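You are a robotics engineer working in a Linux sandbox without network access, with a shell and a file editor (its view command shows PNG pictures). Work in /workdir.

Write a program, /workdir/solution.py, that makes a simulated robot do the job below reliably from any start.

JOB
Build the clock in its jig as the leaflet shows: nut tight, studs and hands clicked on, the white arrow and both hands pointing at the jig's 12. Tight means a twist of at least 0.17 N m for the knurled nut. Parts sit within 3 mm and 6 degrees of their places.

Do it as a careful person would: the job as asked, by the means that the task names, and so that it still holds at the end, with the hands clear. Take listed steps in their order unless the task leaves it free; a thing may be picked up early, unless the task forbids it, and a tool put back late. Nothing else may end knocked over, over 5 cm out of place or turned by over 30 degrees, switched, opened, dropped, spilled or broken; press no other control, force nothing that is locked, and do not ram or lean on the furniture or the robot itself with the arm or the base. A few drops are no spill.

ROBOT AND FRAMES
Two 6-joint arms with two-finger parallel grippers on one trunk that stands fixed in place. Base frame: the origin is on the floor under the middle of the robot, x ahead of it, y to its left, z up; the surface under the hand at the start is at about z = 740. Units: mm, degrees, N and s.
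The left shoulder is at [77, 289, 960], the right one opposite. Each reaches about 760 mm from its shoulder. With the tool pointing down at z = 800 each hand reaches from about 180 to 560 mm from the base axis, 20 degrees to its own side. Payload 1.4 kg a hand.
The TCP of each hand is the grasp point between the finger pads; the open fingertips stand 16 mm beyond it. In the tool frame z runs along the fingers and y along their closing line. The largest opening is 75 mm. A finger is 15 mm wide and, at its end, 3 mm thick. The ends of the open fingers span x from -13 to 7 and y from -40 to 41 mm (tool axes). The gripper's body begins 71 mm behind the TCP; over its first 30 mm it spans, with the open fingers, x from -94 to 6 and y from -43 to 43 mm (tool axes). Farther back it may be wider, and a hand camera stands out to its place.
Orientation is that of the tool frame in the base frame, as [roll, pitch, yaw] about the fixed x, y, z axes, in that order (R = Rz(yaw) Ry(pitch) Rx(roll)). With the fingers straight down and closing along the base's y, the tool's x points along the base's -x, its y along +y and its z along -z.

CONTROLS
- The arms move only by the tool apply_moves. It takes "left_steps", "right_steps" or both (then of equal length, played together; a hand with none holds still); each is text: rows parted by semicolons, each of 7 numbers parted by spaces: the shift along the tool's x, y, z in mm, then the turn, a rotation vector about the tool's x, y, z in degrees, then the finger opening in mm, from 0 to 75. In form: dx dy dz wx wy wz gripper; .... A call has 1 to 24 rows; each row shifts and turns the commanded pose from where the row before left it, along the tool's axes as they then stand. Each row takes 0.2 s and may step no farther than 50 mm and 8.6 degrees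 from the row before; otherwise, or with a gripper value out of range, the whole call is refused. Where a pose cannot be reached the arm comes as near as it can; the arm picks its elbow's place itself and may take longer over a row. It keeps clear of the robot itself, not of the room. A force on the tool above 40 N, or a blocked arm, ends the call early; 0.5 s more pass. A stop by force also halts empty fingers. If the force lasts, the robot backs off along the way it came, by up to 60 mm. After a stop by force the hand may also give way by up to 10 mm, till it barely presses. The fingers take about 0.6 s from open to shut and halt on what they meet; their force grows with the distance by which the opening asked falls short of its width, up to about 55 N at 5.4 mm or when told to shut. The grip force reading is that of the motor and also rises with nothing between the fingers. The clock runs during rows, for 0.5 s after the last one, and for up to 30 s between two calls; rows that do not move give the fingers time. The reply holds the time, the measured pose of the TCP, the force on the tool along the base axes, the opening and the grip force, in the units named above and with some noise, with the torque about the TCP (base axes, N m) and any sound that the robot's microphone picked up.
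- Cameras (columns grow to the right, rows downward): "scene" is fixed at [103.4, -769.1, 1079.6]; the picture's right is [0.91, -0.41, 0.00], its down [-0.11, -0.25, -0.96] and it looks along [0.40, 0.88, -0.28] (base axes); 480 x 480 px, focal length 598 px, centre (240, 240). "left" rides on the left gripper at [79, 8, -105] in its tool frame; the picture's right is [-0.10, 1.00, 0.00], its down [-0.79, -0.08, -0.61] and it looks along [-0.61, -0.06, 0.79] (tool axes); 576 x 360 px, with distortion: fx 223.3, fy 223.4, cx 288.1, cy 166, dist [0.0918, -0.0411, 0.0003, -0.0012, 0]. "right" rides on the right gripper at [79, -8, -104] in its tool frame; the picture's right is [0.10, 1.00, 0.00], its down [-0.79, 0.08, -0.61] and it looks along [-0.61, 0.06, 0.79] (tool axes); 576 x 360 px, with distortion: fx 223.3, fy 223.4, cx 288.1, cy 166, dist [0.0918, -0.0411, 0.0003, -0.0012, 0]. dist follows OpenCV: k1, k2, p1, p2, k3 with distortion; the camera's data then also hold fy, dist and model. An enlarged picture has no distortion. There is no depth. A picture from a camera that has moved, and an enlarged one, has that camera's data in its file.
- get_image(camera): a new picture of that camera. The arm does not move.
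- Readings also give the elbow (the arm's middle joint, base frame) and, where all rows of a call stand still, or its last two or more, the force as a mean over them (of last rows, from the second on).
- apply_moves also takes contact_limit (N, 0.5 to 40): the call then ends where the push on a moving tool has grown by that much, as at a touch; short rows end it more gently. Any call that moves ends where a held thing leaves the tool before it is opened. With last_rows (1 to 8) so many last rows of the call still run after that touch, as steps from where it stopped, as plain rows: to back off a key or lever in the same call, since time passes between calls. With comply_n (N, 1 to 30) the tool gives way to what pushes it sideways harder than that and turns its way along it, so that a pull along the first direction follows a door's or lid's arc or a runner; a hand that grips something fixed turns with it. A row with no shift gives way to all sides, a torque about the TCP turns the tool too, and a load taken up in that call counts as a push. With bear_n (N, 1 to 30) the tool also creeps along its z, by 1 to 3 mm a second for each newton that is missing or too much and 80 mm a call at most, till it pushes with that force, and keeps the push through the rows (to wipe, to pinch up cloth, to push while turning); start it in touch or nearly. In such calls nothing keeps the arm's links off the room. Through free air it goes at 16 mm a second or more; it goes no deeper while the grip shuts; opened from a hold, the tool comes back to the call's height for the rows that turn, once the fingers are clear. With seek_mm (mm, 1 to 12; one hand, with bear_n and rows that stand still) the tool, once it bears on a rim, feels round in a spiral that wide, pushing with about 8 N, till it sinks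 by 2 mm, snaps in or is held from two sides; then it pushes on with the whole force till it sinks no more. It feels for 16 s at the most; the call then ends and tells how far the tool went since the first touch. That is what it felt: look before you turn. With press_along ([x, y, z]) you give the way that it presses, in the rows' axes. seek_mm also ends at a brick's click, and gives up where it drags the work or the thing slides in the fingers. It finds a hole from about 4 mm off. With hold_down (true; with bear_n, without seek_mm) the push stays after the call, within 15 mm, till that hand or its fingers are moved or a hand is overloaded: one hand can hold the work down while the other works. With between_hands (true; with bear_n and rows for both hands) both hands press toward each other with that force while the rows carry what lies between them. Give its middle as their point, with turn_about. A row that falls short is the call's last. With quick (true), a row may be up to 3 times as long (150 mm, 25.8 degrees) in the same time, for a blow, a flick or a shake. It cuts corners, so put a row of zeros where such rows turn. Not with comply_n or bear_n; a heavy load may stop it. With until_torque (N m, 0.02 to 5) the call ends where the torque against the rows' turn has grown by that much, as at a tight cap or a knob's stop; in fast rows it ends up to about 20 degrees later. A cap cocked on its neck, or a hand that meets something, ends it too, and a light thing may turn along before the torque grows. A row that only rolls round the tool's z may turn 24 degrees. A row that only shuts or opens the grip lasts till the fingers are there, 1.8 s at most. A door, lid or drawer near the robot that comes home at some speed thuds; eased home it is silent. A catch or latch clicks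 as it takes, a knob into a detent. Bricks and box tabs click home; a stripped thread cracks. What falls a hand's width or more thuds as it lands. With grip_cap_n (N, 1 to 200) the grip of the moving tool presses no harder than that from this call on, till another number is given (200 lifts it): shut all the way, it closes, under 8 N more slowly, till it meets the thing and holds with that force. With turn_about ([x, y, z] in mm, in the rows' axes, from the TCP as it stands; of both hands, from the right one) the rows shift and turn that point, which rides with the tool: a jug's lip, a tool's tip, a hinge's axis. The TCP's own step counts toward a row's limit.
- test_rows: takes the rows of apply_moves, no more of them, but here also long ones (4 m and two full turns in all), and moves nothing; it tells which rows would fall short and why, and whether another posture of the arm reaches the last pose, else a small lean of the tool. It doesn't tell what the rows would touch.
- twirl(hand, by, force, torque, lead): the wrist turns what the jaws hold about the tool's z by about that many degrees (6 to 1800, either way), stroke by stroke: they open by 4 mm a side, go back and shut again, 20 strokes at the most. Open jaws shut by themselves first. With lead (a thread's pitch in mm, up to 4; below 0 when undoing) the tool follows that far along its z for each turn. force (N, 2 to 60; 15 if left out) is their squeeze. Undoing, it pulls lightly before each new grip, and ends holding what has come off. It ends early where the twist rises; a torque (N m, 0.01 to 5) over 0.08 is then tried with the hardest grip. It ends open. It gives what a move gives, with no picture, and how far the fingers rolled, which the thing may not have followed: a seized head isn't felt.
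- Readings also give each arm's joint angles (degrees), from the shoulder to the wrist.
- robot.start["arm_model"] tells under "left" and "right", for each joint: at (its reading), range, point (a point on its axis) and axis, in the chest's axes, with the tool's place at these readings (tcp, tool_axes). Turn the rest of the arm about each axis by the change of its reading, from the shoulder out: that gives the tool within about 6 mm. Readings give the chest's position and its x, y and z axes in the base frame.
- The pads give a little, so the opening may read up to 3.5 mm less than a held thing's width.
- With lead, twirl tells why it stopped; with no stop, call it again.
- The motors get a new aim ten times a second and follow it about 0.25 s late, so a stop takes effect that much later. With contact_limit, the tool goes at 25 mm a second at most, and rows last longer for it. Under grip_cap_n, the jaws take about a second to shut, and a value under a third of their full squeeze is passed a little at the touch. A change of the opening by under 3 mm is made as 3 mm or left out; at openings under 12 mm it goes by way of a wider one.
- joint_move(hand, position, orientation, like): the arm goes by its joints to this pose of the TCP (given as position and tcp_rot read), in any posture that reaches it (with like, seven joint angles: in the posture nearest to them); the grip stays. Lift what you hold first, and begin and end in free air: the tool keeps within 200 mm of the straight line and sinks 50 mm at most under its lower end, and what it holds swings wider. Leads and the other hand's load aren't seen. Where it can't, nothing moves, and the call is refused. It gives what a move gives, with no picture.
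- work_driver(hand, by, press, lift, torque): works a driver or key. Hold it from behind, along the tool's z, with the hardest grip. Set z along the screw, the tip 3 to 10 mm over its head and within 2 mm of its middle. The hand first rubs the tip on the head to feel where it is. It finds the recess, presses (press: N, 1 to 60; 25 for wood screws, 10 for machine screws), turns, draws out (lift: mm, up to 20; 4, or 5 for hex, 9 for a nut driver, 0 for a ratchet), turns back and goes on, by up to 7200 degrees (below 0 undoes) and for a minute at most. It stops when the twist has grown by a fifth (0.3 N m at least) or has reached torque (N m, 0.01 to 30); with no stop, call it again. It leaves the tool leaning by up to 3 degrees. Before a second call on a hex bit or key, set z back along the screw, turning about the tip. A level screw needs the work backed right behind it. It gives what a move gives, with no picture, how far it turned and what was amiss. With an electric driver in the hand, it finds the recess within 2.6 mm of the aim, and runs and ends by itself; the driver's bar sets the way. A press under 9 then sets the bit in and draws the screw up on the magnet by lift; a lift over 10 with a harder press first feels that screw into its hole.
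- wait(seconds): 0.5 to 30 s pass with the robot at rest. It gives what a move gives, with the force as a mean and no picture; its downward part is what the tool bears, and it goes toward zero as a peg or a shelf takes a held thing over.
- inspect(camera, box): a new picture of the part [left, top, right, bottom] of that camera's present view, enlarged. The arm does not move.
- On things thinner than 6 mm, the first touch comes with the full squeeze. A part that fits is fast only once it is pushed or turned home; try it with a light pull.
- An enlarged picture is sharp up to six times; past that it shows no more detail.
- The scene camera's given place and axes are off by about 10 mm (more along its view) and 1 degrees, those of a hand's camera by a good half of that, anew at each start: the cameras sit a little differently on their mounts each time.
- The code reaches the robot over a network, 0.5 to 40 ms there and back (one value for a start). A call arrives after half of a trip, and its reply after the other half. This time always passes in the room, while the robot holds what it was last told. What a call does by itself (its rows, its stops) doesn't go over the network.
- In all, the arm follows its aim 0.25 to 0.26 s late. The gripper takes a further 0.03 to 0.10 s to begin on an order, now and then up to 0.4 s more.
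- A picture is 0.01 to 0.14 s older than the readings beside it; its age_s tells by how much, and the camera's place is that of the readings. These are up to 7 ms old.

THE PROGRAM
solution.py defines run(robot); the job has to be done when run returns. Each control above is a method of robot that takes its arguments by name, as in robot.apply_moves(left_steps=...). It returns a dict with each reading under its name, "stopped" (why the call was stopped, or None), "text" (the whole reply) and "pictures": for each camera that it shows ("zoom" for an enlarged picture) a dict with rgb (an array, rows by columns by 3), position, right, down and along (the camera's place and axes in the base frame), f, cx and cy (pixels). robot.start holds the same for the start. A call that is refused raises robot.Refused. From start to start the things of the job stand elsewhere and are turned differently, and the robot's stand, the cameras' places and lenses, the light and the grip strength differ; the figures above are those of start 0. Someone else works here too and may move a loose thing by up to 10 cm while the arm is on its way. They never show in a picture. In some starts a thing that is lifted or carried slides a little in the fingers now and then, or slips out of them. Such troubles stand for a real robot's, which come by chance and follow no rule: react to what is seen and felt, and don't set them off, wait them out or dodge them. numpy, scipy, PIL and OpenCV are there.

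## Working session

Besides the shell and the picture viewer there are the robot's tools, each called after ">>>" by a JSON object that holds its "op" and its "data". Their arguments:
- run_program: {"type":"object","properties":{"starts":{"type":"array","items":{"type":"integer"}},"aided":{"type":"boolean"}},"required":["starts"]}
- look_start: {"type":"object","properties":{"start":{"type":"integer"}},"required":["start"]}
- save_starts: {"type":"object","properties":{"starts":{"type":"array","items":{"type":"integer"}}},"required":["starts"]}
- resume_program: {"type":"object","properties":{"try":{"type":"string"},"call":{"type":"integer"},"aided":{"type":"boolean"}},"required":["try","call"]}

Start 0 reads:
t: 0.0
left_position: [325.1, 91.3, 965.2]
left_tcp_rot: [-179.7, 1.1, 179.8]
left_wrist_force: [0.5, 0.5, -0.1]
left_wrist_torque: [-0.01, 0.0, 0.02]
left_finger_gap: 75.0
left_gripper_force: 0.0
left_joint angles: [34.2, 21.4, 0.0, 82.3, 75.2, 90.4, 34.1]
left_elbow: [156.0, 235.0, 1205.9]
right_position: [324.0, -225.0, 998.3]
right_tcp_rot: [179.3, 0.4, -179.9]
right_wrist_force: [0.1, 0.0, -0.1]
right_wrist_torque: [-0.06, 0.0, 0.0]
right_finger_gap: 75.0
right_gripper_force: 0.0
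right_joint angles: [13.4, 9.4, 0.0, 90.1, 79.9, 89.4, 13.3]
right_elbow: [121.7, -285.0, 1219.9]
chest position: [0.1, -0.1, 959.9]
chest axes: [[1.0, 0.0, 0.0], [0.0, 1.0, 0.0], [0.0, 0.0, 1.0]]
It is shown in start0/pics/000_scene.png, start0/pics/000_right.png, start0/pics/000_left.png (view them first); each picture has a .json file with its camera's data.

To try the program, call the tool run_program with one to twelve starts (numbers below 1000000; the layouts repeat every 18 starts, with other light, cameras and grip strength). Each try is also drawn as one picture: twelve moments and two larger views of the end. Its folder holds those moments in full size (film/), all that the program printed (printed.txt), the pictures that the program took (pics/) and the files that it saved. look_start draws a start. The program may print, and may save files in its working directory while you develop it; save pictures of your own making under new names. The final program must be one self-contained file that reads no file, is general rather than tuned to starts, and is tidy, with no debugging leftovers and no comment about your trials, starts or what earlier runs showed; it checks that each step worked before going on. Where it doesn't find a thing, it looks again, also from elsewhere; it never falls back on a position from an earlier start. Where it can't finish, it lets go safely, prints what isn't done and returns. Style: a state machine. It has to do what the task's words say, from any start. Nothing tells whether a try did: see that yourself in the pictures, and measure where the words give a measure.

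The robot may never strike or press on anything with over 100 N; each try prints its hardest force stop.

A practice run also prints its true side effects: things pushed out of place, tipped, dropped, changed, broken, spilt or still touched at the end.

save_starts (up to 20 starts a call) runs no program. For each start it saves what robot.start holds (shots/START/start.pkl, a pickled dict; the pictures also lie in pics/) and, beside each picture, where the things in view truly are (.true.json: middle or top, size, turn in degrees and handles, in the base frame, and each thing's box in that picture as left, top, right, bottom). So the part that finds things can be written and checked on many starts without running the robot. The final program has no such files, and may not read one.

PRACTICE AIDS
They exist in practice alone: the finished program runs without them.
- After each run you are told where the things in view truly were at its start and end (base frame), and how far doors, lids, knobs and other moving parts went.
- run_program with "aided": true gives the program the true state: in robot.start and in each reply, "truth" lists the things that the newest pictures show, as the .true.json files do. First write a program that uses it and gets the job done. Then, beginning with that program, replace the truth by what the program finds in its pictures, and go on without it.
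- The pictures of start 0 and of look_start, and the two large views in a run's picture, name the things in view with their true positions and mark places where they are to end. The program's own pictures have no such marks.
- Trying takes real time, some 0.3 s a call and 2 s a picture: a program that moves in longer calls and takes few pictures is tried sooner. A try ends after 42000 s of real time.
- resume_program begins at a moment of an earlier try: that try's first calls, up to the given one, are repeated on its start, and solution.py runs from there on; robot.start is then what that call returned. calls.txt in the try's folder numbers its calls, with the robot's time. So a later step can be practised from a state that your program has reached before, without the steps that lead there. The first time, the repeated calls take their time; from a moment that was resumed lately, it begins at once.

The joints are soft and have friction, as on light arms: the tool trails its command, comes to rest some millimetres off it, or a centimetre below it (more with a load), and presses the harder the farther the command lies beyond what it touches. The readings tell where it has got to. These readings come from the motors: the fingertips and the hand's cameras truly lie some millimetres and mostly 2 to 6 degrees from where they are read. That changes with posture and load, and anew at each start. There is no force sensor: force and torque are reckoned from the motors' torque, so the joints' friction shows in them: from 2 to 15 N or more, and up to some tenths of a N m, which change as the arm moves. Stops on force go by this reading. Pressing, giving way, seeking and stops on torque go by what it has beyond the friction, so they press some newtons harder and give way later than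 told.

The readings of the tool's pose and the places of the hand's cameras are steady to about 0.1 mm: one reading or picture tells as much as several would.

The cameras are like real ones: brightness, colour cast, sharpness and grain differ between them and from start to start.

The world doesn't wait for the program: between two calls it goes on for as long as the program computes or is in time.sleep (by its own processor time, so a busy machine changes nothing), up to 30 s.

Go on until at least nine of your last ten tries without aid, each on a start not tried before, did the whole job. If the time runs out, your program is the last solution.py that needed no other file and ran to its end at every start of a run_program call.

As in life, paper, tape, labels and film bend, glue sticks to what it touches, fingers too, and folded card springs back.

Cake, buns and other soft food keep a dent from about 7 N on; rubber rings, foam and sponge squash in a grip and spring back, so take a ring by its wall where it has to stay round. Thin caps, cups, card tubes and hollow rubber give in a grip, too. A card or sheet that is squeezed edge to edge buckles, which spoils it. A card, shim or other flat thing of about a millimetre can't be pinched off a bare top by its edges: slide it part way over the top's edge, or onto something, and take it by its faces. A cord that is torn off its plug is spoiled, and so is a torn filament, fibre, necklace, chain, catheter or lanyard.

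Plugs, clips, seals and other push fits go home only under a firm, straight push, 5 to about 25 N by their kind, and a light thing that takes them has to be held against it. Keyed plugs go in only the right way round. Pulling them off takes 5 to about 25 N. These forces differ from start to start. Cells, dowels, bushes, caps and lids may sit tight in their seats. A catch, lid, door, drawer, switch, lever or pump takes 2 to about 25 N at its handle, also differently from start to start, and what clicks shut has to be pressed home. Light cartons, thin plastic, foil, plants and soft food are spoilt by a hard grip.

```bash
cd /workdir; ls -laR . | head -50; cat start0/pics/*.json; nproc; free -g; python3 -c "import cv2, numpy, scipy; print(cv2.__version__, numpy.__version__, scipy.__version__)"
```

```text
.:
total 16
drwxr-xr-x  4 agent agent 4096 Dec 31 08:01 .
drwxr-xr-x 22 root  root  4096 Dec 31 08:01 ..
drwxr-xr-x  2 agent agent 4096 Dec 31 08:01 pics
drwxr-xr-x  3 agent agent 4096 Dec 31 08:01 start0

./pics:
total 8
drwxr-xr-x 2 agent agent 4096 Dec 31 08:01 .
drwxr-xr-x 4 agent agent 4096 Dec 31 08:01 ..

./start0:
total 12
drwxr-xr-x 3 agent agent 4096 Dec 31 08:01 .
drwxr-xr-x 4 agent agent 4096 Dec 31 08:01 ..
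drwxr-xr-x 2 agent agent 4096 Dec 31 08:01 pics

./start0/pics:
total 976
drwxr-xr-x 2 agent agent   4096 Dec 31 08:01 .
drwxr-xr-x 3 agent agent   4096 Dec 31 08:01 ..
-rw-r--r-- 1 agent agent    274 Jan  1  1970 000_left.json
-rw-r--r-- 1 agent agent 307403 Jan  1  1970 000_left.png
-rw-r--r-- 1 agent agent    275 Jan  1  1970 000_right.json
-rw-r--r-- 1 agent agent 320633 Jan  1  1970 000_right.png
-rw-r--r-- 1 agent agent    197 Jan  1  1970 000_scene.json
-rw-r--r-- 1 agent agent 342446 Jan  1  1970 000_scene.png
{"position": [244.5, 100.3, 1068.4], "right": [0.0999, 0.995, -0.0031], "down": [0.775, -0.0759, 0.6275], "along": [0.624, -0.0651, -0.7787], "f": 223.3, "cx": 288.1, "cy": 166.0, "fy": 223.4, "dist": [0.0918, -0.0411, 0.0003, -0.0012, 0], "model": "radial", "age_s": 0.029}{"position": [245.1, -234.4, 1101.8], "right": [-0.0995, 0.995, 0.0108], "down": [0.7826, 0.0716, 0.6184], "along": [0.6145, 0.0699, -0.7858], "f": 223.3, "cx": 288.1, "cy": 166.0, "fy": 223.4, "dist": [0.0918, -0.0411, 0.0003, -0.0012, 0], "model": "radial", "age_s": 0.044}{"position": [103.4, -769.1, 1079.6], "right": [0.9108, -0.4129, 0.0], "down": [-0.1143, -0.2521, -0.9609], "along": [0.3968, 0.8752, -0.2768], "f": 597.6, "cx": 240.0, "cy": 240.0, "age_s": 0.044}2
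               total        used        free      shared  buff/cache   available
Mem:               3           0           3           0           0           3
Swap:              0           0           0
4.12.0 2.3.5 1.16.1
```

View /workdir/start0/pics/000_scene.png

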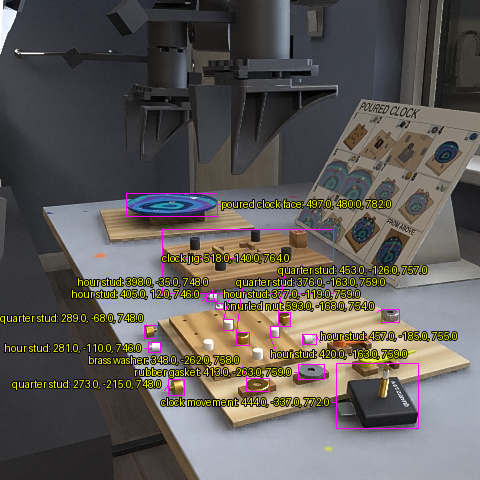

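View /workdir/start0/pics/000_right.png

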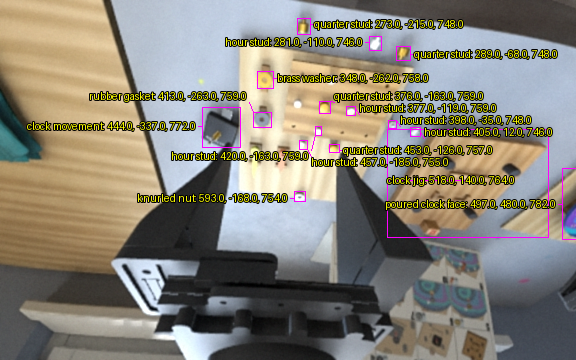

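View /workdir/start0/pics/000_left.png

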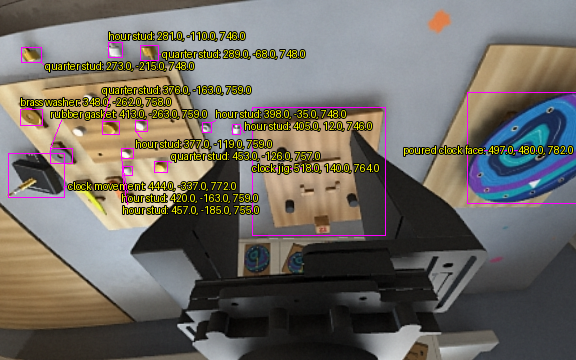

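>>> {"op": "save_starts", "data": {"starts": [0,1,2,3,4,5,6,7,8,9,10,11,12,13,14,15,16,17]}}

```text
shots/0: start.pkl, pics/000_scene.true.json, pics/000_right.true.json, pics/000_left.true.json
shots/1: start.pkl, pics/000_scene.true.json, pics/000_right.true.json, pics/000_left.true.json
shots/2: start.pkl, pics/000_scene.true.json, pics/000_right.true.json, pics/000_left.true.json
shots/3: start.pkl, pics/000_scene.true.json, pics/000_right.true.json, pics/000_left.true.json
shots/4: start.pkl, pics/000_scene.true.json, pics/000_right.true.json, pics/000_left.true.json
shots/5: start.pkl, pics/000_scene.true.json, pics/000_right.true.json, pics/000_left.true.json
shots/6: start.pkl, pics/000_scene.true.json, pics/000_right.true.json, pics/000_left.true.json
shots/7: start.pkl, pics/000_scene.true.json, pics/000_right.true.json, pics/000_left.true.json
shots/8: start.pkl, pics/000_scene.true.json, pics/000_right.true.json, pics/000_left.true.json
shots/9: start.pkl, pics/000_scene.true.json, pics/000_right.true.json, pics/000_left.true.json
shots/10: start.pkl, pics/000_scene.true.json, pics/000_right.true.json, pics/000_left.true.json
shots/11: start.pkl, pics/000_scene.true.json, pics/000_right.true.json, pics/000_left.true.json
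shots/12: start.pkl, pics/000_scene.true.json, pics/000_right.true.json, pics/000_left.true.json
shots/13: start.pkl, pics/000_scene.true.json, pics/000_right.true.json, pics/000_left.true.json
shots/14: start.pkl, pics/000_scene.true.json, pics/000_right.true.json, pics/000_left.true.json
shots/15: start.pkl, pics/000_scene.true.json, pics/000_right.true.json, pics/000_left.true.json
shots/16: start.pkl, pics/000_scene.true.json, pics/000_right.true.json, pics/000_left.true.json
shots/17: start.pkl, pics/000_scene.true.json, pics/000_right.true.json, pics/000_left.true.json
```

```bash
cd /workdir; ls -R shots | head -40; ls pics | head; cat shots/0/pics/*scene*.true.json 2>/dev/null || cat shots/0/*scene*.true.json
```

```text
shots:
0
1
10
11
12
13
14
15
16
17
2
3
4
5
6
7
8
9

shots/0:
pics
start.pkl

shots/0/pics:
000_left.json
000_left.png
000_left.true.json
000_right.json
000_right.png
000_right.true.json
000_scene.json
000_scene.png
000_scene.true.json

shots/1:
pics
start.pkl

shots/1/pics:
{"time_s": 0.0, "things": [{"name": "clock jig", "centre": [518.0, 140.0, 764.0], "size": [200.0, 240.0, 48.0], "yaw": -90.0, "tilt": 0, "foot_top_z": [740.0, 788.0], "box": [162, 229, 333, 293]}, {"name": "clock movement", "centre": [444.0, -337.0, 772.0], "size": [56.0, 72.0, 56.0], "yaw": 74.0, "tilt": 10, "foot_top_z": [740.0, 805.0], "box": [336, 363, 418, 428]}, {"name": "rubber gasket", "centre": [413.0, -263.0, 759.0], "size": [28.0, 27.0, 4.0], "yaw": -90.0, "tilt": 0, "foot_top_z": [757.0, 761.0], "box": [298, 364, 324, 379]}, {"name": "poured clock face", "centre": [497.0, 480.0, 782.0], "size": [200.0, 200.0, 6.0], "yaw": -72.0, "tilt": 0, "foot_top_z": [779.0, 785.0], "box": [126, 193, 217, 216]}, {"name": "brass washer", "centre": [348.0, -262.0, 758.0], "size":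 [24.0, 23.0, 2.0], "yaw": -90.0, "tilt": 0, "foot_top_z": [757.0, 759.0], "box": [246, 378, 269, 391]}, {"name": "knurled nut", "centre": [593.0, -168.0, 754.0], "size": [22.0, 21.0, 10.0], "yaw": 44.0, "tilt": 0, "foot_top_z": [749.0, 759.0], "box": [381, 309, 399, 322]}, {"name": "quarter stud", "centre": [289.0, -68.0, 748.0], "size": [16.0, 16.0, 15.0], "yaw": 93.0, "tilt": 92, "foot_top_z": [737.0, 759.0], "box": [144, 325, 157, 338]}, {"name": "hour stud", "centre": [377.0, -119.0, 759.0], "size": [12.0, 12.0, 15.0], "yaw": -90.0, "tilt": 0, "foot_top_z": [751.0, 767.0], "box": [223, 319, 233, 330]}, {"name": "hour stud", "centre": [420.0, -163.0, 759.0], "size": [12.0, 12.0, 15.0], "yaw": -90.0, "tilt": 0, "foot_top_z": [751.0, 767.0], "box": [270, 326, 279, 337]}, {"name": "quarter stud", "centre": [273.0, -215.0, 748.0], "size": [16.0, 16.0, 15.0], "yaw": -90.0, "tilt": 92, "foot_top_z": [737.0, 759.0], "box": [168, 379, 184, 395]}, {"name": "hour stud", "centre": [405.0, 12.0, 746.0], "size": [12.0, 12.0, 15.0], "yaw": -23.0, "tilt": 92, "foot_top_z": [740.0, 752.0], "box": [206, 293, 217, 301]}, {"name": "hour stud", "centre": [281.0, -110.0, 746.0], "size": [12.0, 12.0, 15.0], "yaw": -115.0, "tilt": 92, "foot_top_z": [739.0, 753.0], "box": [148, 342, 160, 352]}, {"name": "quarter stud", "centre": [376.0, -163.0, 759.0], "size": [16.0, 16.0, 15.0], "yaw": -90.0, "tilt": 0, "foot_top_z": [751.0, 767.0], "box": [236, 332, 249, 345]}, {"name": "hour stud", "centre": [457.0, -185.0, 755.0], "size": [12.0, 12.0, 15.0], "yaw": -107.0, "tilt": 92, "foot_top_z": [748.0, 762.0], "box": [302, 334, 316, 344]}, {"name": "hour stud", "centre": [398.0, -35.0, 748.0], "size": [12.0, 12.0, 15.0], "yaw": 133.0, "tilt": 180, "foot_top_z": [740.0, 755.0], "box": [215, 303, 223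, 309]}, {"name": "quarter stud", "centre": [453.0, -126.0, 757.0], "size": [16.0, 16.0, 15.0], "yaw": -123.0, "tilt": 0, "foot_top_z": [749.0, 764.0], "box": [278, 312, 290, 326]}]}
```

```bash
cd /workdir; cat > /tmp/a.py <<'E'
import json,pickle,numpy as np,cv2
for s in range(18):
    T={}
    for c in ['scene','left','right']:
        for t in json.load(open(f'shots/{s}/pics/000_{c}.true.json'))['things']:
            T[(t['name'],tuple(t['centre']))]=t
    print('==',s)
    for k,t in sorted(T.items()):
        print('  ',t['name'],t['centre'],t['size'],t['yaw'],t['tilt'],t['foot_top_z'],{k:v for k,v in t.items() if k not in('name','centre','size','yaw','tilt','foot_top_z','box')} or '')
E
python3 /tmp/a.py | head -120
python3 - <<'E'
import pickle
d=pickle.load(open('/workdir/shots/0/start.pkl','rb'))
for k,v in d.items():
    if k!='pictures': print(k,v)
print({k:{a:(b if a!='rgb' else b.shape) for a,b in v.items()} for k,v in d['pictures'].items()})
E
```

```text
== 0
   brass washer [348.0, -262.0, 758.0] [24.0, 23.0, 2.0] -90.0 0 [757.0, 759.0] 
   clock jig [518.0, 140.0, 764.0] [200.0, 240.0, 48.0] -90.0 0 [740.0, 788.0] 
   clock movement [444.0, -337.0, 772.0] [56.0, 72.0, 56.0] 74.0 10 [740.0, 805.0] 
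   hour stud [281.0, -110.0, 746.0] [12.0, 12.0, 15.0] -115.0 92 [739.0, 753.0] 
   hour stud [377.0, -119.0, 759.0] [12.0, 12.0, 15.0] -90.0 0 [751.0, 767.0] 
   hour stud [398.0, -35.0, 748.0] [12.0, 12.0, 15.0] 133.0 180 [740.0, 755.0] 
   hour stud [405.0, 12.0, 746.0] [12.0, 12.0, 15.0] -23.0 92 [740.0, 752.0] 
   hour stud [420.0, -163.0, 759.0] [12.0, 12.0, 15.0] -90.0 0 [751.0, 767.0] 
   hour stud [457.0, -185.0, 755.0] [12.0, 12.0, 15.0] -107.0 92 [748.0, 762.0] 
   knurled nut [593.0, -168.0, 754.0] [22.0, 21.0, 10.0] 44.0 0 [749.0, 759.0] 
   poured clock face [497.0, 480.0, 782.0] [200.0, 200.0, 6.0] -72.0 0 [779.0, 785.0] 
   quarter stud [273.0, -215.0, 748.0] [16.0, 16.0, 15.0] -90.0 92 [737.0, 759.0] 
   quarter stud [289.0, -68.0, 748.0] [16.0, 16.0, 15.0] 93.0 92 [737.0, 759.0] 
   quarter stud [376.0, -163.0, 759.0] [16.0, 16.0, 15.0] -90.0 0 [751.0, 767.0] 
   quarter stud [453.0, -126.0, 757.0] [16.0, 16.0, 15.0] -123.0 0 [749.0, 764.0] 
   rubber gasket [413.0, -263.0, 759.0] [28.0, 27.0, 4.0] -90.0 0 [757.0, 761.0] 
== 1
   brass washer [274.0, -149.0, 758.0] [24.0, 23.0, 2.0] -93.0 0 [757.0, 759.0] 
   clock jig [468.0, 240.0, 764.0] [200.0, 240.0, 48.0] -90.0 0 [740.0, 788.0] 
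   clock movement [483.0, -4.0, 777.0] [56.0, 72.0, 56.0] 82.0 0 [749.0, 805.0] 
   hour stud [264.0, -5.0, 759.0] [12.0, 12.0, 15.0] -93.0 0 [751.0, 767.0] 
   hour stud [265.0, 215.0, 746.0] [12.0, 12.0, 15.0] -177.0 92 [740.0, 752.0] 
   hour stud [308.0, -7.0, 759.0] [12.0, 12.0, 15.0] -93.0 0 [751.0, 767.0] 
   hour stud [348.0, -97.0, 759.0] [12.0, 12.0, 15.0] -93.0 0 [751.0, 767.0] 
   hour stud [377.0, -73.0, 755.0] [12.0, 12.0, 15.0] -114.0 92 [748.0, 762.0] 
   hour stud [406.0, 101.0, 746.0] [12.0, 12.0, 15.0] 48.0 92 [740.0, 752.0] 
   knurled nut [494.0, -60.0, 754.0] [22.0, 21.0, 10.0] -93.0 0 [749.0, 759.0] 
   poured clock face [382.0, 568.0, 782.0] [200.0, 200.0, 6.0] -63.0 0 [779.0, 785.0] 
   quarter stud [225.0, 30.0, 748.0] [16.0, 16.0, 15.0] -152.0 0 [740.0, 755.0] 
   quarter stud [260.0, -92.0, 759.0] [16.0, 16.0, 15.0] -93.0 0 [751.0, 767.0] 
   quarter stud [306.0, -51.0, 759.0] [16.0, 16.0, 15.0] -93.0 0 [751.0, 767.0] 
   quarter stud [386.0, -25.0, 757.0] [16.0, 16.0, 15.0] -42.0 0 [749.0, 764.0] 
   rubber gasket [339.0, -152.0, 759.0] [28.0, 27.0, 4.0] -93.0 0 [757.0, 761.0] 
== 2
   brass washer [436.0, -224.0, 758.0] [24.0, 23.0, 2.0] -89.0 0 [757.0, 759.0] 
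   clock jig [618.0, 190.0, 764.0] [200.0, 240.0, 48.0] -90.0 0 [740.0, 788.0] 
   clock movement [643.0, -68.0, 777.0] [56.0, 72.0, 56.0] 95.0 0 [749.0, 805.0] 
   hour stud [378.0, -85.0, 746.0] [12.0, 12.0, 15.0] 168.0 92 [738.0, 754.0] 
   hour stud [460.0, -79.0, 759.0] [12.0, 12.0, 15.0] -89.0 0 [751.0, 767.0] 
   hour stud [506.0, -166.0, 759.0] [12.0, 12.0, 15.0] -89.0 0 [751.0, 767.0] 
   hour stud [532.0, 40.0, 746.0] [12.0, 12.0, 15.0] 98.0 92 [740.0, 752.0] 
   hour stud [541.0, -120.0, 755.0] [12.0, 12.0, 15.0] -26.0 92 [749.0, 761.0] 
   hour stud [577.0, 53.0, 746.0] [12.0, 12.0, 15.0] 90.0 92 [740.0, 752.0] 
   knurled nut [618.0, -127.0, 754.0] [22.0, 21.0, 10.0] -92.0 0 [749.0, 759.0] 
   poured clock face [565.0, 448.0, 782.0] [200.0, 200.0, 6.0] -63.0 0 [779.0, 785.0] 
   quarter stud [376.0, -180.0, 748.0] [16.0, 16.0, 15.0] 94.0 92 [738.0, 757.0] 
   quarter stud [384.0, 54.0, 748.0] [16.0, 16.0, 15.0] 173.0 0 [740.0, 755.0] 
   quarter stud [461.0, -123.0, 759.0] [16.0, 16.0, 15.0] -89.0 0 [751.0, 767.0] 
   quarter stud [504.0, -78.0, 759.0] [16.0, 16.0, 15.0] -89.0 0 [751.0, 767.0] 
   rubber gasket [501.0, -222.0, 759.0] [28.0, 27.0, 4.0] -89.0 0 [757.0, 761.0] 
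== 3
   brass washer [338.0, -310.0, 758.0] [24.0, 23.0, 2.0] -90.0 0 [757.0, 759.0] 
   clock jig [502.0, 119.0, 764.0] [200.0, 240.0, 48.0] 83.0 0 [740.0, 788.0] 
   clock movement [532.0, -76.0, 775.0] [56.0, 72.0, 56.0] -104.0 12 [740.0, 810.0] 
   hour stud [321.0, -166.0, 759.0] [12.0, 12.0, 15.0] -90.0 0 [751.0, 767.0] 
   hour stud [330.0, 42.0, 746.0] [12.0, 12.0, 15.0] -173.0 92 [740.0, 752.0] 
   hour stud [365.0, -166.0, 759.0] [12.0, 12.0, 15.0] -90.0 0 [751.0, 767.0] 
   hour stud [399.0, -19.0, 746.0] [12.0, 12.0, 15.0] -95.0 92 [740.0, 752.0] 
   hour stud [438.0, -264.0, 755.0] [12.0, 12.0, 15.0] 23.0 92 [749.0, 761.0] 
   hour stud [462.0, -220.0, 755.0] [12.0, 12.0, 15.0] 136.0 92 [749.0, 761.0] 
   knurled nut [558.0, -238.0, 754.0] [22.0, 21.0, 10.0] 44.0 0 [749.0, 759.0] 
   poured clock face [452.0, 440.0, 782.0] [200.0, 200.0, 6.0] -78.0 0 [779.0, 785.0] 
   quarter stud [263.0, -262.0, 748.0] [16.0, 16.0, 15.0] 178.0 0 [740.0, 755.0] 
   quarter stud [267.0, -135.0, 748.0] [16.0, 16.0, 15.0] 123.0 0 [740.0, 755.0] 
   quarter stud [365.0, -210.0, 759.0] [16.0, 16.0, 15.0] -90.0 0 [751.0, 767.0] 
   quarter stud [435.0, -161.0, 757.0] [16.0, 16.0, 15.0] -175.0 0 [749.0, 764.0] 
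   rubber gasket [403.0, -310.0, 759.0] [28.0, 27.0, 4.0] -90.0 0 [757.0, 761.0] 
== 4
   brass washer [288.0, -210.0, 758.0] [24.0, 23.0, 2.0] -90.0 0 [757.0, 759.0] 
   clock jig [416.0, 202.0, 764.0] [200.0, 240.0, 48.0] 103.0 0 [740.0, 788.0] 
   clock movement [423.0, -307.0, 768.0] [56.0, 72.0, 56.0] 62.0 0 [740.0, 796.0] 
   hour stud [224.0, -24.0, 746.0] [12.0, 12.0, 15.0] 43.0 92 [740.0, 752.0] 
   hour stud [314.0, 10.0, 755.0] [12.0, 12.0, 15.0] 50.0 92 [748.0, 762.0] 
   hour stud [315.0, -66.0, 759.0] [12.0, 12.0, 15.0] -90.0 0 [751.0, 767.0] 
   hour stud [359.0, -154.0, 759.0] [12.0, 12.0, 15.0] -90.0 0 [751.0, 767.0] 
   hour stud [360.0, 41.0, 746.0] [12.0, 12.0, 15.0] -86.0 92 [740.0, 752.0] 
   hour stud [401.0, -136.0, 755.0] [12.0, 12.0, 15.0] 83.0 92 [748.0, 762.0] 
   knurled nut [471.0, -123.0, 754.0] [22.0, 21.0, 10.0] 25.0 0 [749.0, 759.0] 
   poured clock face [410.0, 512.0, 782.0] [200.0, 200.0, 6.0] -64.0 0 [779.0, 785.0] 
   quarter stud [260.0, 39.0, 748.0] [16.0, 16.0, 15.0] 84.0 0 [740.0, 755.0] 
   quarter stud [271.0, -154.0, 759.0] [16.0, 16.0, 15.0] -90.0 0 [751.0, 767.0] 
   quarter stud [315.0, -110.0, 759.0] [16.0, 16.0, 15.0] -90.0 0 [751.0, 767.0] 
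   quarter stud [390.0, -82.0, 757.0] [16.0, 16.0, 15.0] 50.0 0 [749.0, 764.0] 
   rubber gasket [353.0, -210.0, 759.0] [28.0, 27.0, 4.0] -90.0 0 [757.0, 761.0] 
== 5
   brass washer [438.0, -210.0, 758.0] [24.0, 23.0, 2.0] -90.0 0 [757.0, 759.0] 
   clock jig [618.0, 190.0, 764.0] [200.0, 240.0, 48.0] -90.0 0 [740.0, 788.0] 
   clock movement [541.0, -349.0, 768.0] [56.0, 72.0, 56.0] 165.0 0 [740.0, 796.0] 
   hour stud [362.0, -67.0, 746.0] [12.0, 12.0, 15.0] -92.0 92 [740.0, 752.0] 
   hour stud [446.0, 108.0, 746.0] [12.0, 12.0, 15.0] -171.0 92 [740.0, 752.0] 
   hour stud [465.0, -66.0, 759.0] [12.0, 12.0, 15.0] -90.0 0 [751.0, 767.0] 
   hour stud [482.0, 52.0, 746.0] [12.0, 12.0, 15.0] -68.0 92 [740.0, 752.0] 
   hour stud [509.0, -154.0, 759.0] [12.0, 12.0, 15.0] -90.0 0 [751.0, 767.0] 
   hour stud [544.0, -122.0, 755.0] [12.0, 12.0, 15.0] -175.0 92 [748.0, 762.0] 
   knurled nut [621.0, -121.0, 754.0] [22.0, 21.0, 10.0] -31.0 0 [749.0, 759.0] 
   poured clock face [544.0, 514.0, 782.0] [200.0, 200.0, 6.0] -55.0 0 [779.0, 785.0] 
   quarter stud [370.0, -28.0, 748.0] [16.0, 16.0, 15.0] -65.0 180 [740.0, 755.0] 
   quarter stud [378.0, -169.0, 748.0] [16.0, 16.0, 15.0] 176.0 0 [740.0, 755.0] 
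   quarter stud [465.0, -110.0, 759.0] [16.0, 16.0, 15.0] -90.0 0 [751.0, 767.0] 
   quarter stud [509.0, -66.0, 759.0] [16.0, 16.0, 15.0] -90.0 0 [751.0, 767.0] 
   rubber gasket [503.0, -210.0, 759.0] [28.0, 27.0, 4.0] -90.0 0 [757.0, 761.0] 
== 6
   brass washer [350.0, -213.0, 758.0] [24.0, 23.0, 2.0] -89.0 0 [757.0, 759.0] 
   clock jig [544.0, 144.0, 764.0] [200.0, 240.0, 48.0] -92.0 0 [740.0, 788.0] 
   clock movement [594.0, -334.0, 768.0] [56.0, 72.0, 56.0] 103.0 0 [740.0, 796.0] 
   hour stud [269.0, -126.0, 746.0] [12.0, 12.0, 15.0] 2.0 92 [740.0, 752.0] 
   hour stud [276.0, -53.0, 746.0] [12.0, 12.0, 15.0] 41.0 92 [740.0, 752.0] 
   hour stud [375.0, -69.0, 759.0] [12.0, 12.0, 15.0] -89.0 0 [751.0, 767.0] 
   hour stud [375.0, -25.0, 759.0] [12.0, 12.0, 15.0] -89.0 0 [751.0, 767.0] 
   hour stud [420.0, -112.0, 759.0] [12.0, 12.0, 15.0] -89.0 0 [751.0, 767.0] 
   hour stud [421.0, -156.0, 759.0] [12.0, 12.0, 15.0] -89.0 0 [751.0, 767.0] 
   knurled nut [515.0, -126.0, 754.0] [22.0, 21.0, 10.0] 57.0 0 [749.0, 759.0] 
   poured clock face [437.0, 551.0, 782.0] [200.0, 200.0, 6.0] -55.0 0 [779.0, 785.0] 
   quarter stud [294.0, 81.0, 748.0] [16.0, 16.0, 15.0] 30.0 0 [740.0, 755.0] 
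   quarter stud [333.0, -157.0, 759.0] [16.0, 16.0, 15.0] -89.0 0 [751.0, 767.0] 
   quarter stud [376.0, -113.0, 759.0] [16.0, 16.0, 15.0] -89.0 0 [751.0, 767.0] 
   quarter stud [419.0, -68.0, 759.0] [16.0, 16.0, 15.0] -89.0 0 [751.0, 767.0] 
   rubber gasket [415.0, -212.0, 759.0] [28.0, 27.0, 4.0] -89.0 0 [757.0, 761.0] 
== 7
stopped None
text t: 0.0
left_position: [325.1, 91.3, 965.2]
left_tcp_rot: [-179.7, 1.1, 179.8]
left_wrist_force: [0.5, 0.5, -0.1]
left_wrist_torque: [-0.01, 0.0, 0.02]
left_finger_gap: 75.0
left_gripper_force: 0.0
left_joint angles: [34.2, 21.4, 0.0, 82.3, 75.2, 90.4, 34.1]
left_elbow: [156.0, 235.0, 1205.9]
right_position: [324.0, -225.0, 998.3]
right_tcp_rot: [179.3, 0.4, -179.9]
right_wrist_force: [0.1, 0.0, -0.1]
right_wrist_torque: [-0.06, 0.0, 0.0]
right_finger_gap: 75.0
right_gripper_force: 0.0
right_joint angles: [13.4, 9.4, 0.0, 90.1, 79.9, 89.4, 13.3]
right_elbow: [121.7, -285.0, 1219.9]
chest position: [0.1, -0.1, 959.9]
chest axes: [[1.0, 0.0, 0.0], [0.0, 1.0, 0.0], [0.0, 0.0, 1.0]]
t 0.0
left_position [325.1, 91.3, 965.2]
left_tcp_rot [-179.7, 1.1, 179.8]
left_wrist_force [0.5, 0.5, -0.1]
left_wrist_torque [-0.01, 0.0, 0.02]
left_finger_gap 75.0
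left_gripper_force 0.0
left_joint angles [34.2, 21.4, 0.0, 82.3, 75.2, 90.4, 34.1]
left_elbow [156.0, 235.0, 1205.9]
right_position [324.0, -225.0, 998.3]
right_tcp_rot [179.3, 0.4, -179.9]
right_wrist_force [0.1, 0.0, -0.1]
right_wrist_torque [-0.06, 0.0, 0.0]
right_finger_gap 75.0
right_gripper_force 0.0
right_joint angles [13.4, 9.4, 0.0, 90.1, 79.9, 89.4, 13.3]
right_elbow [121.7, -285.0, 1219.9]
chest position [0.1, -0.1, 959.9]
chest axes [[1.0, 0.0, 0.0], [0.0, 1.0, 0.0], [0.0, 0.0, 1.0]]
arm_model {'left': {'at': [34.24, 21.38, 0.0, 82.33, 75.23, 90.41, 34.08], 'range': [[-148.0, 173.0], [-88.0, 118.0], [0.0, 0.0], [2.0, 175.0], [-88.0, 88.0], [2.0, 178.0], [-118.0, 118.0]], 'point': [[60.0, 300.0, -40.9], [76.5, 288.7, 0.0], [76.5, 288.7, 0.0], [156.1, 234.6, 245.8], [364.6, 92.7, 246.1], [398.4, 69.7, 172.8], [366.4, 91.7, 136.8]], 'axis': [[0.0, 0.0, -1.0], [0.5627, 0.8267, 0.0], [0.0, 0.0, 0.0], [0.5627, 0.8267, 0.0], [0.5627, 0.8267, 0.0], [0.8266, -0.5626, 0.0185], [-0.0194, 0.0045, 0.9998]], 'slides': [False, False, False, False, False, False, False], 'tcp': [325.0, 91.3, 5.0], 'tool_axes': [[-0.9998, 0.0027, -0.0194], [0.0028, 1.0, -0.0044], [0.0194, -0.0045, -0.9998]]}, 'right': {'at': [13.39, 9.43, 0.0, 90.1, 79.91, 89.42, 13.3], 'range': [[-148.0, 173.0], [-88.0, 118.0], [0.0, 0.0], [2.0, 175.0], [-88.0, 88.0], [2.0, 178.0], [-118.0, 118.0]], 'point': [[60.0, -300.0, -40.9], [79.5, -295.3, 0.0], [79.5, -295.3, 0.0], [121.5, -285.3, 260.4], [366.3, -227.1, 279.0], [405.4, -217.8, 205.4], [367.2, -226.5, 169.7]], 'axis': [[0.0, 0.0, 1.0], [-0.2316, 0.9728, 0.0], [0.0, 0.0, 0.0], [-0.2316, 0.9728, 0.0], [-0.2316, 0.9728, 0.0], [-0.9728, -0.2316, -0.0096], [0.007, 0.0121, -0.9999]], 'slides': [False, False, False, False, False, False, False], 'tcp': [324.1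, -225.0, 38.4], 'tool_axes': [[-1.0, -0.0016, -0.007], [-0.0017, 0.9999, 0.0121], [0.007, 0.0121, -0.9999]]}}
{'scene': {'position': array([ 103.4, -769.1, 1079.6]), 'right': array([ 0.9108, -0.4129,  0.    ]), 'down': array([-0.1143, -0.2521, -0.9609]), 'along': array([ 0.3968,  0.8752, -0.2768]), 'f': 597.6, 'cx': 240.0, 'cy': 240.0, 'age_s': 0.044, 'rgb': (480, 480, 3)}, 'right': {'position': array([ 245.1, -234.4, 1101.8]), 'right': array([-0.0995,  0.995 ,  0.0108]), 'down': array([0.7826, 0.0716, 0.6184]), 'along': array([ 0.6145,  0.0699, -0.7858]), 'f': 223.3, 'cx': 288.1, 'cy': 166.0, 'fy': 223.4, 'dist': array([ 0.0918, -0.0411,  0.0003, -0.0012,  0.    ]), 'model': 'radial', 'age_s': 0.044, 'rgb': (360, 576, 3)}, 'left': {'position': array([ 244.5,  100.3, 1068.4]), 'right': array([ 0.0999,  0.995 , -0.0031]), 'down': array([ 0.775 , -0.0759,  0.6275]), 'along': array([ 0.624 , -0.0651, -0.7787]), 'f': 223.3, 'cx': 288.1, 'cy': 166.0, 'fy': 223.4, 'dist': array([ 0.0918, -0.0411,  0.0003, -0.0012,  0.    ]), 'model': 'radial', 'age_s': 0.029, 'rgb': (360, 576, 3)}}
```

```bash
cd /workdir; mkdir -p view; python3 - <<'E'
import cv2,numpy as np
for n,rng in enumerate([range(0,9),range(9,18)]):
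    ims=[cv2.imread(f'shots/{s}/pics/000_scene.png') for s in rng]
    cv2.imwrite(f'view/sc{n}.png',np.vstack([np.hstack(ims[i*3:i*3+3]) for i in range(3)]))
E
```

```text
(no output)
```

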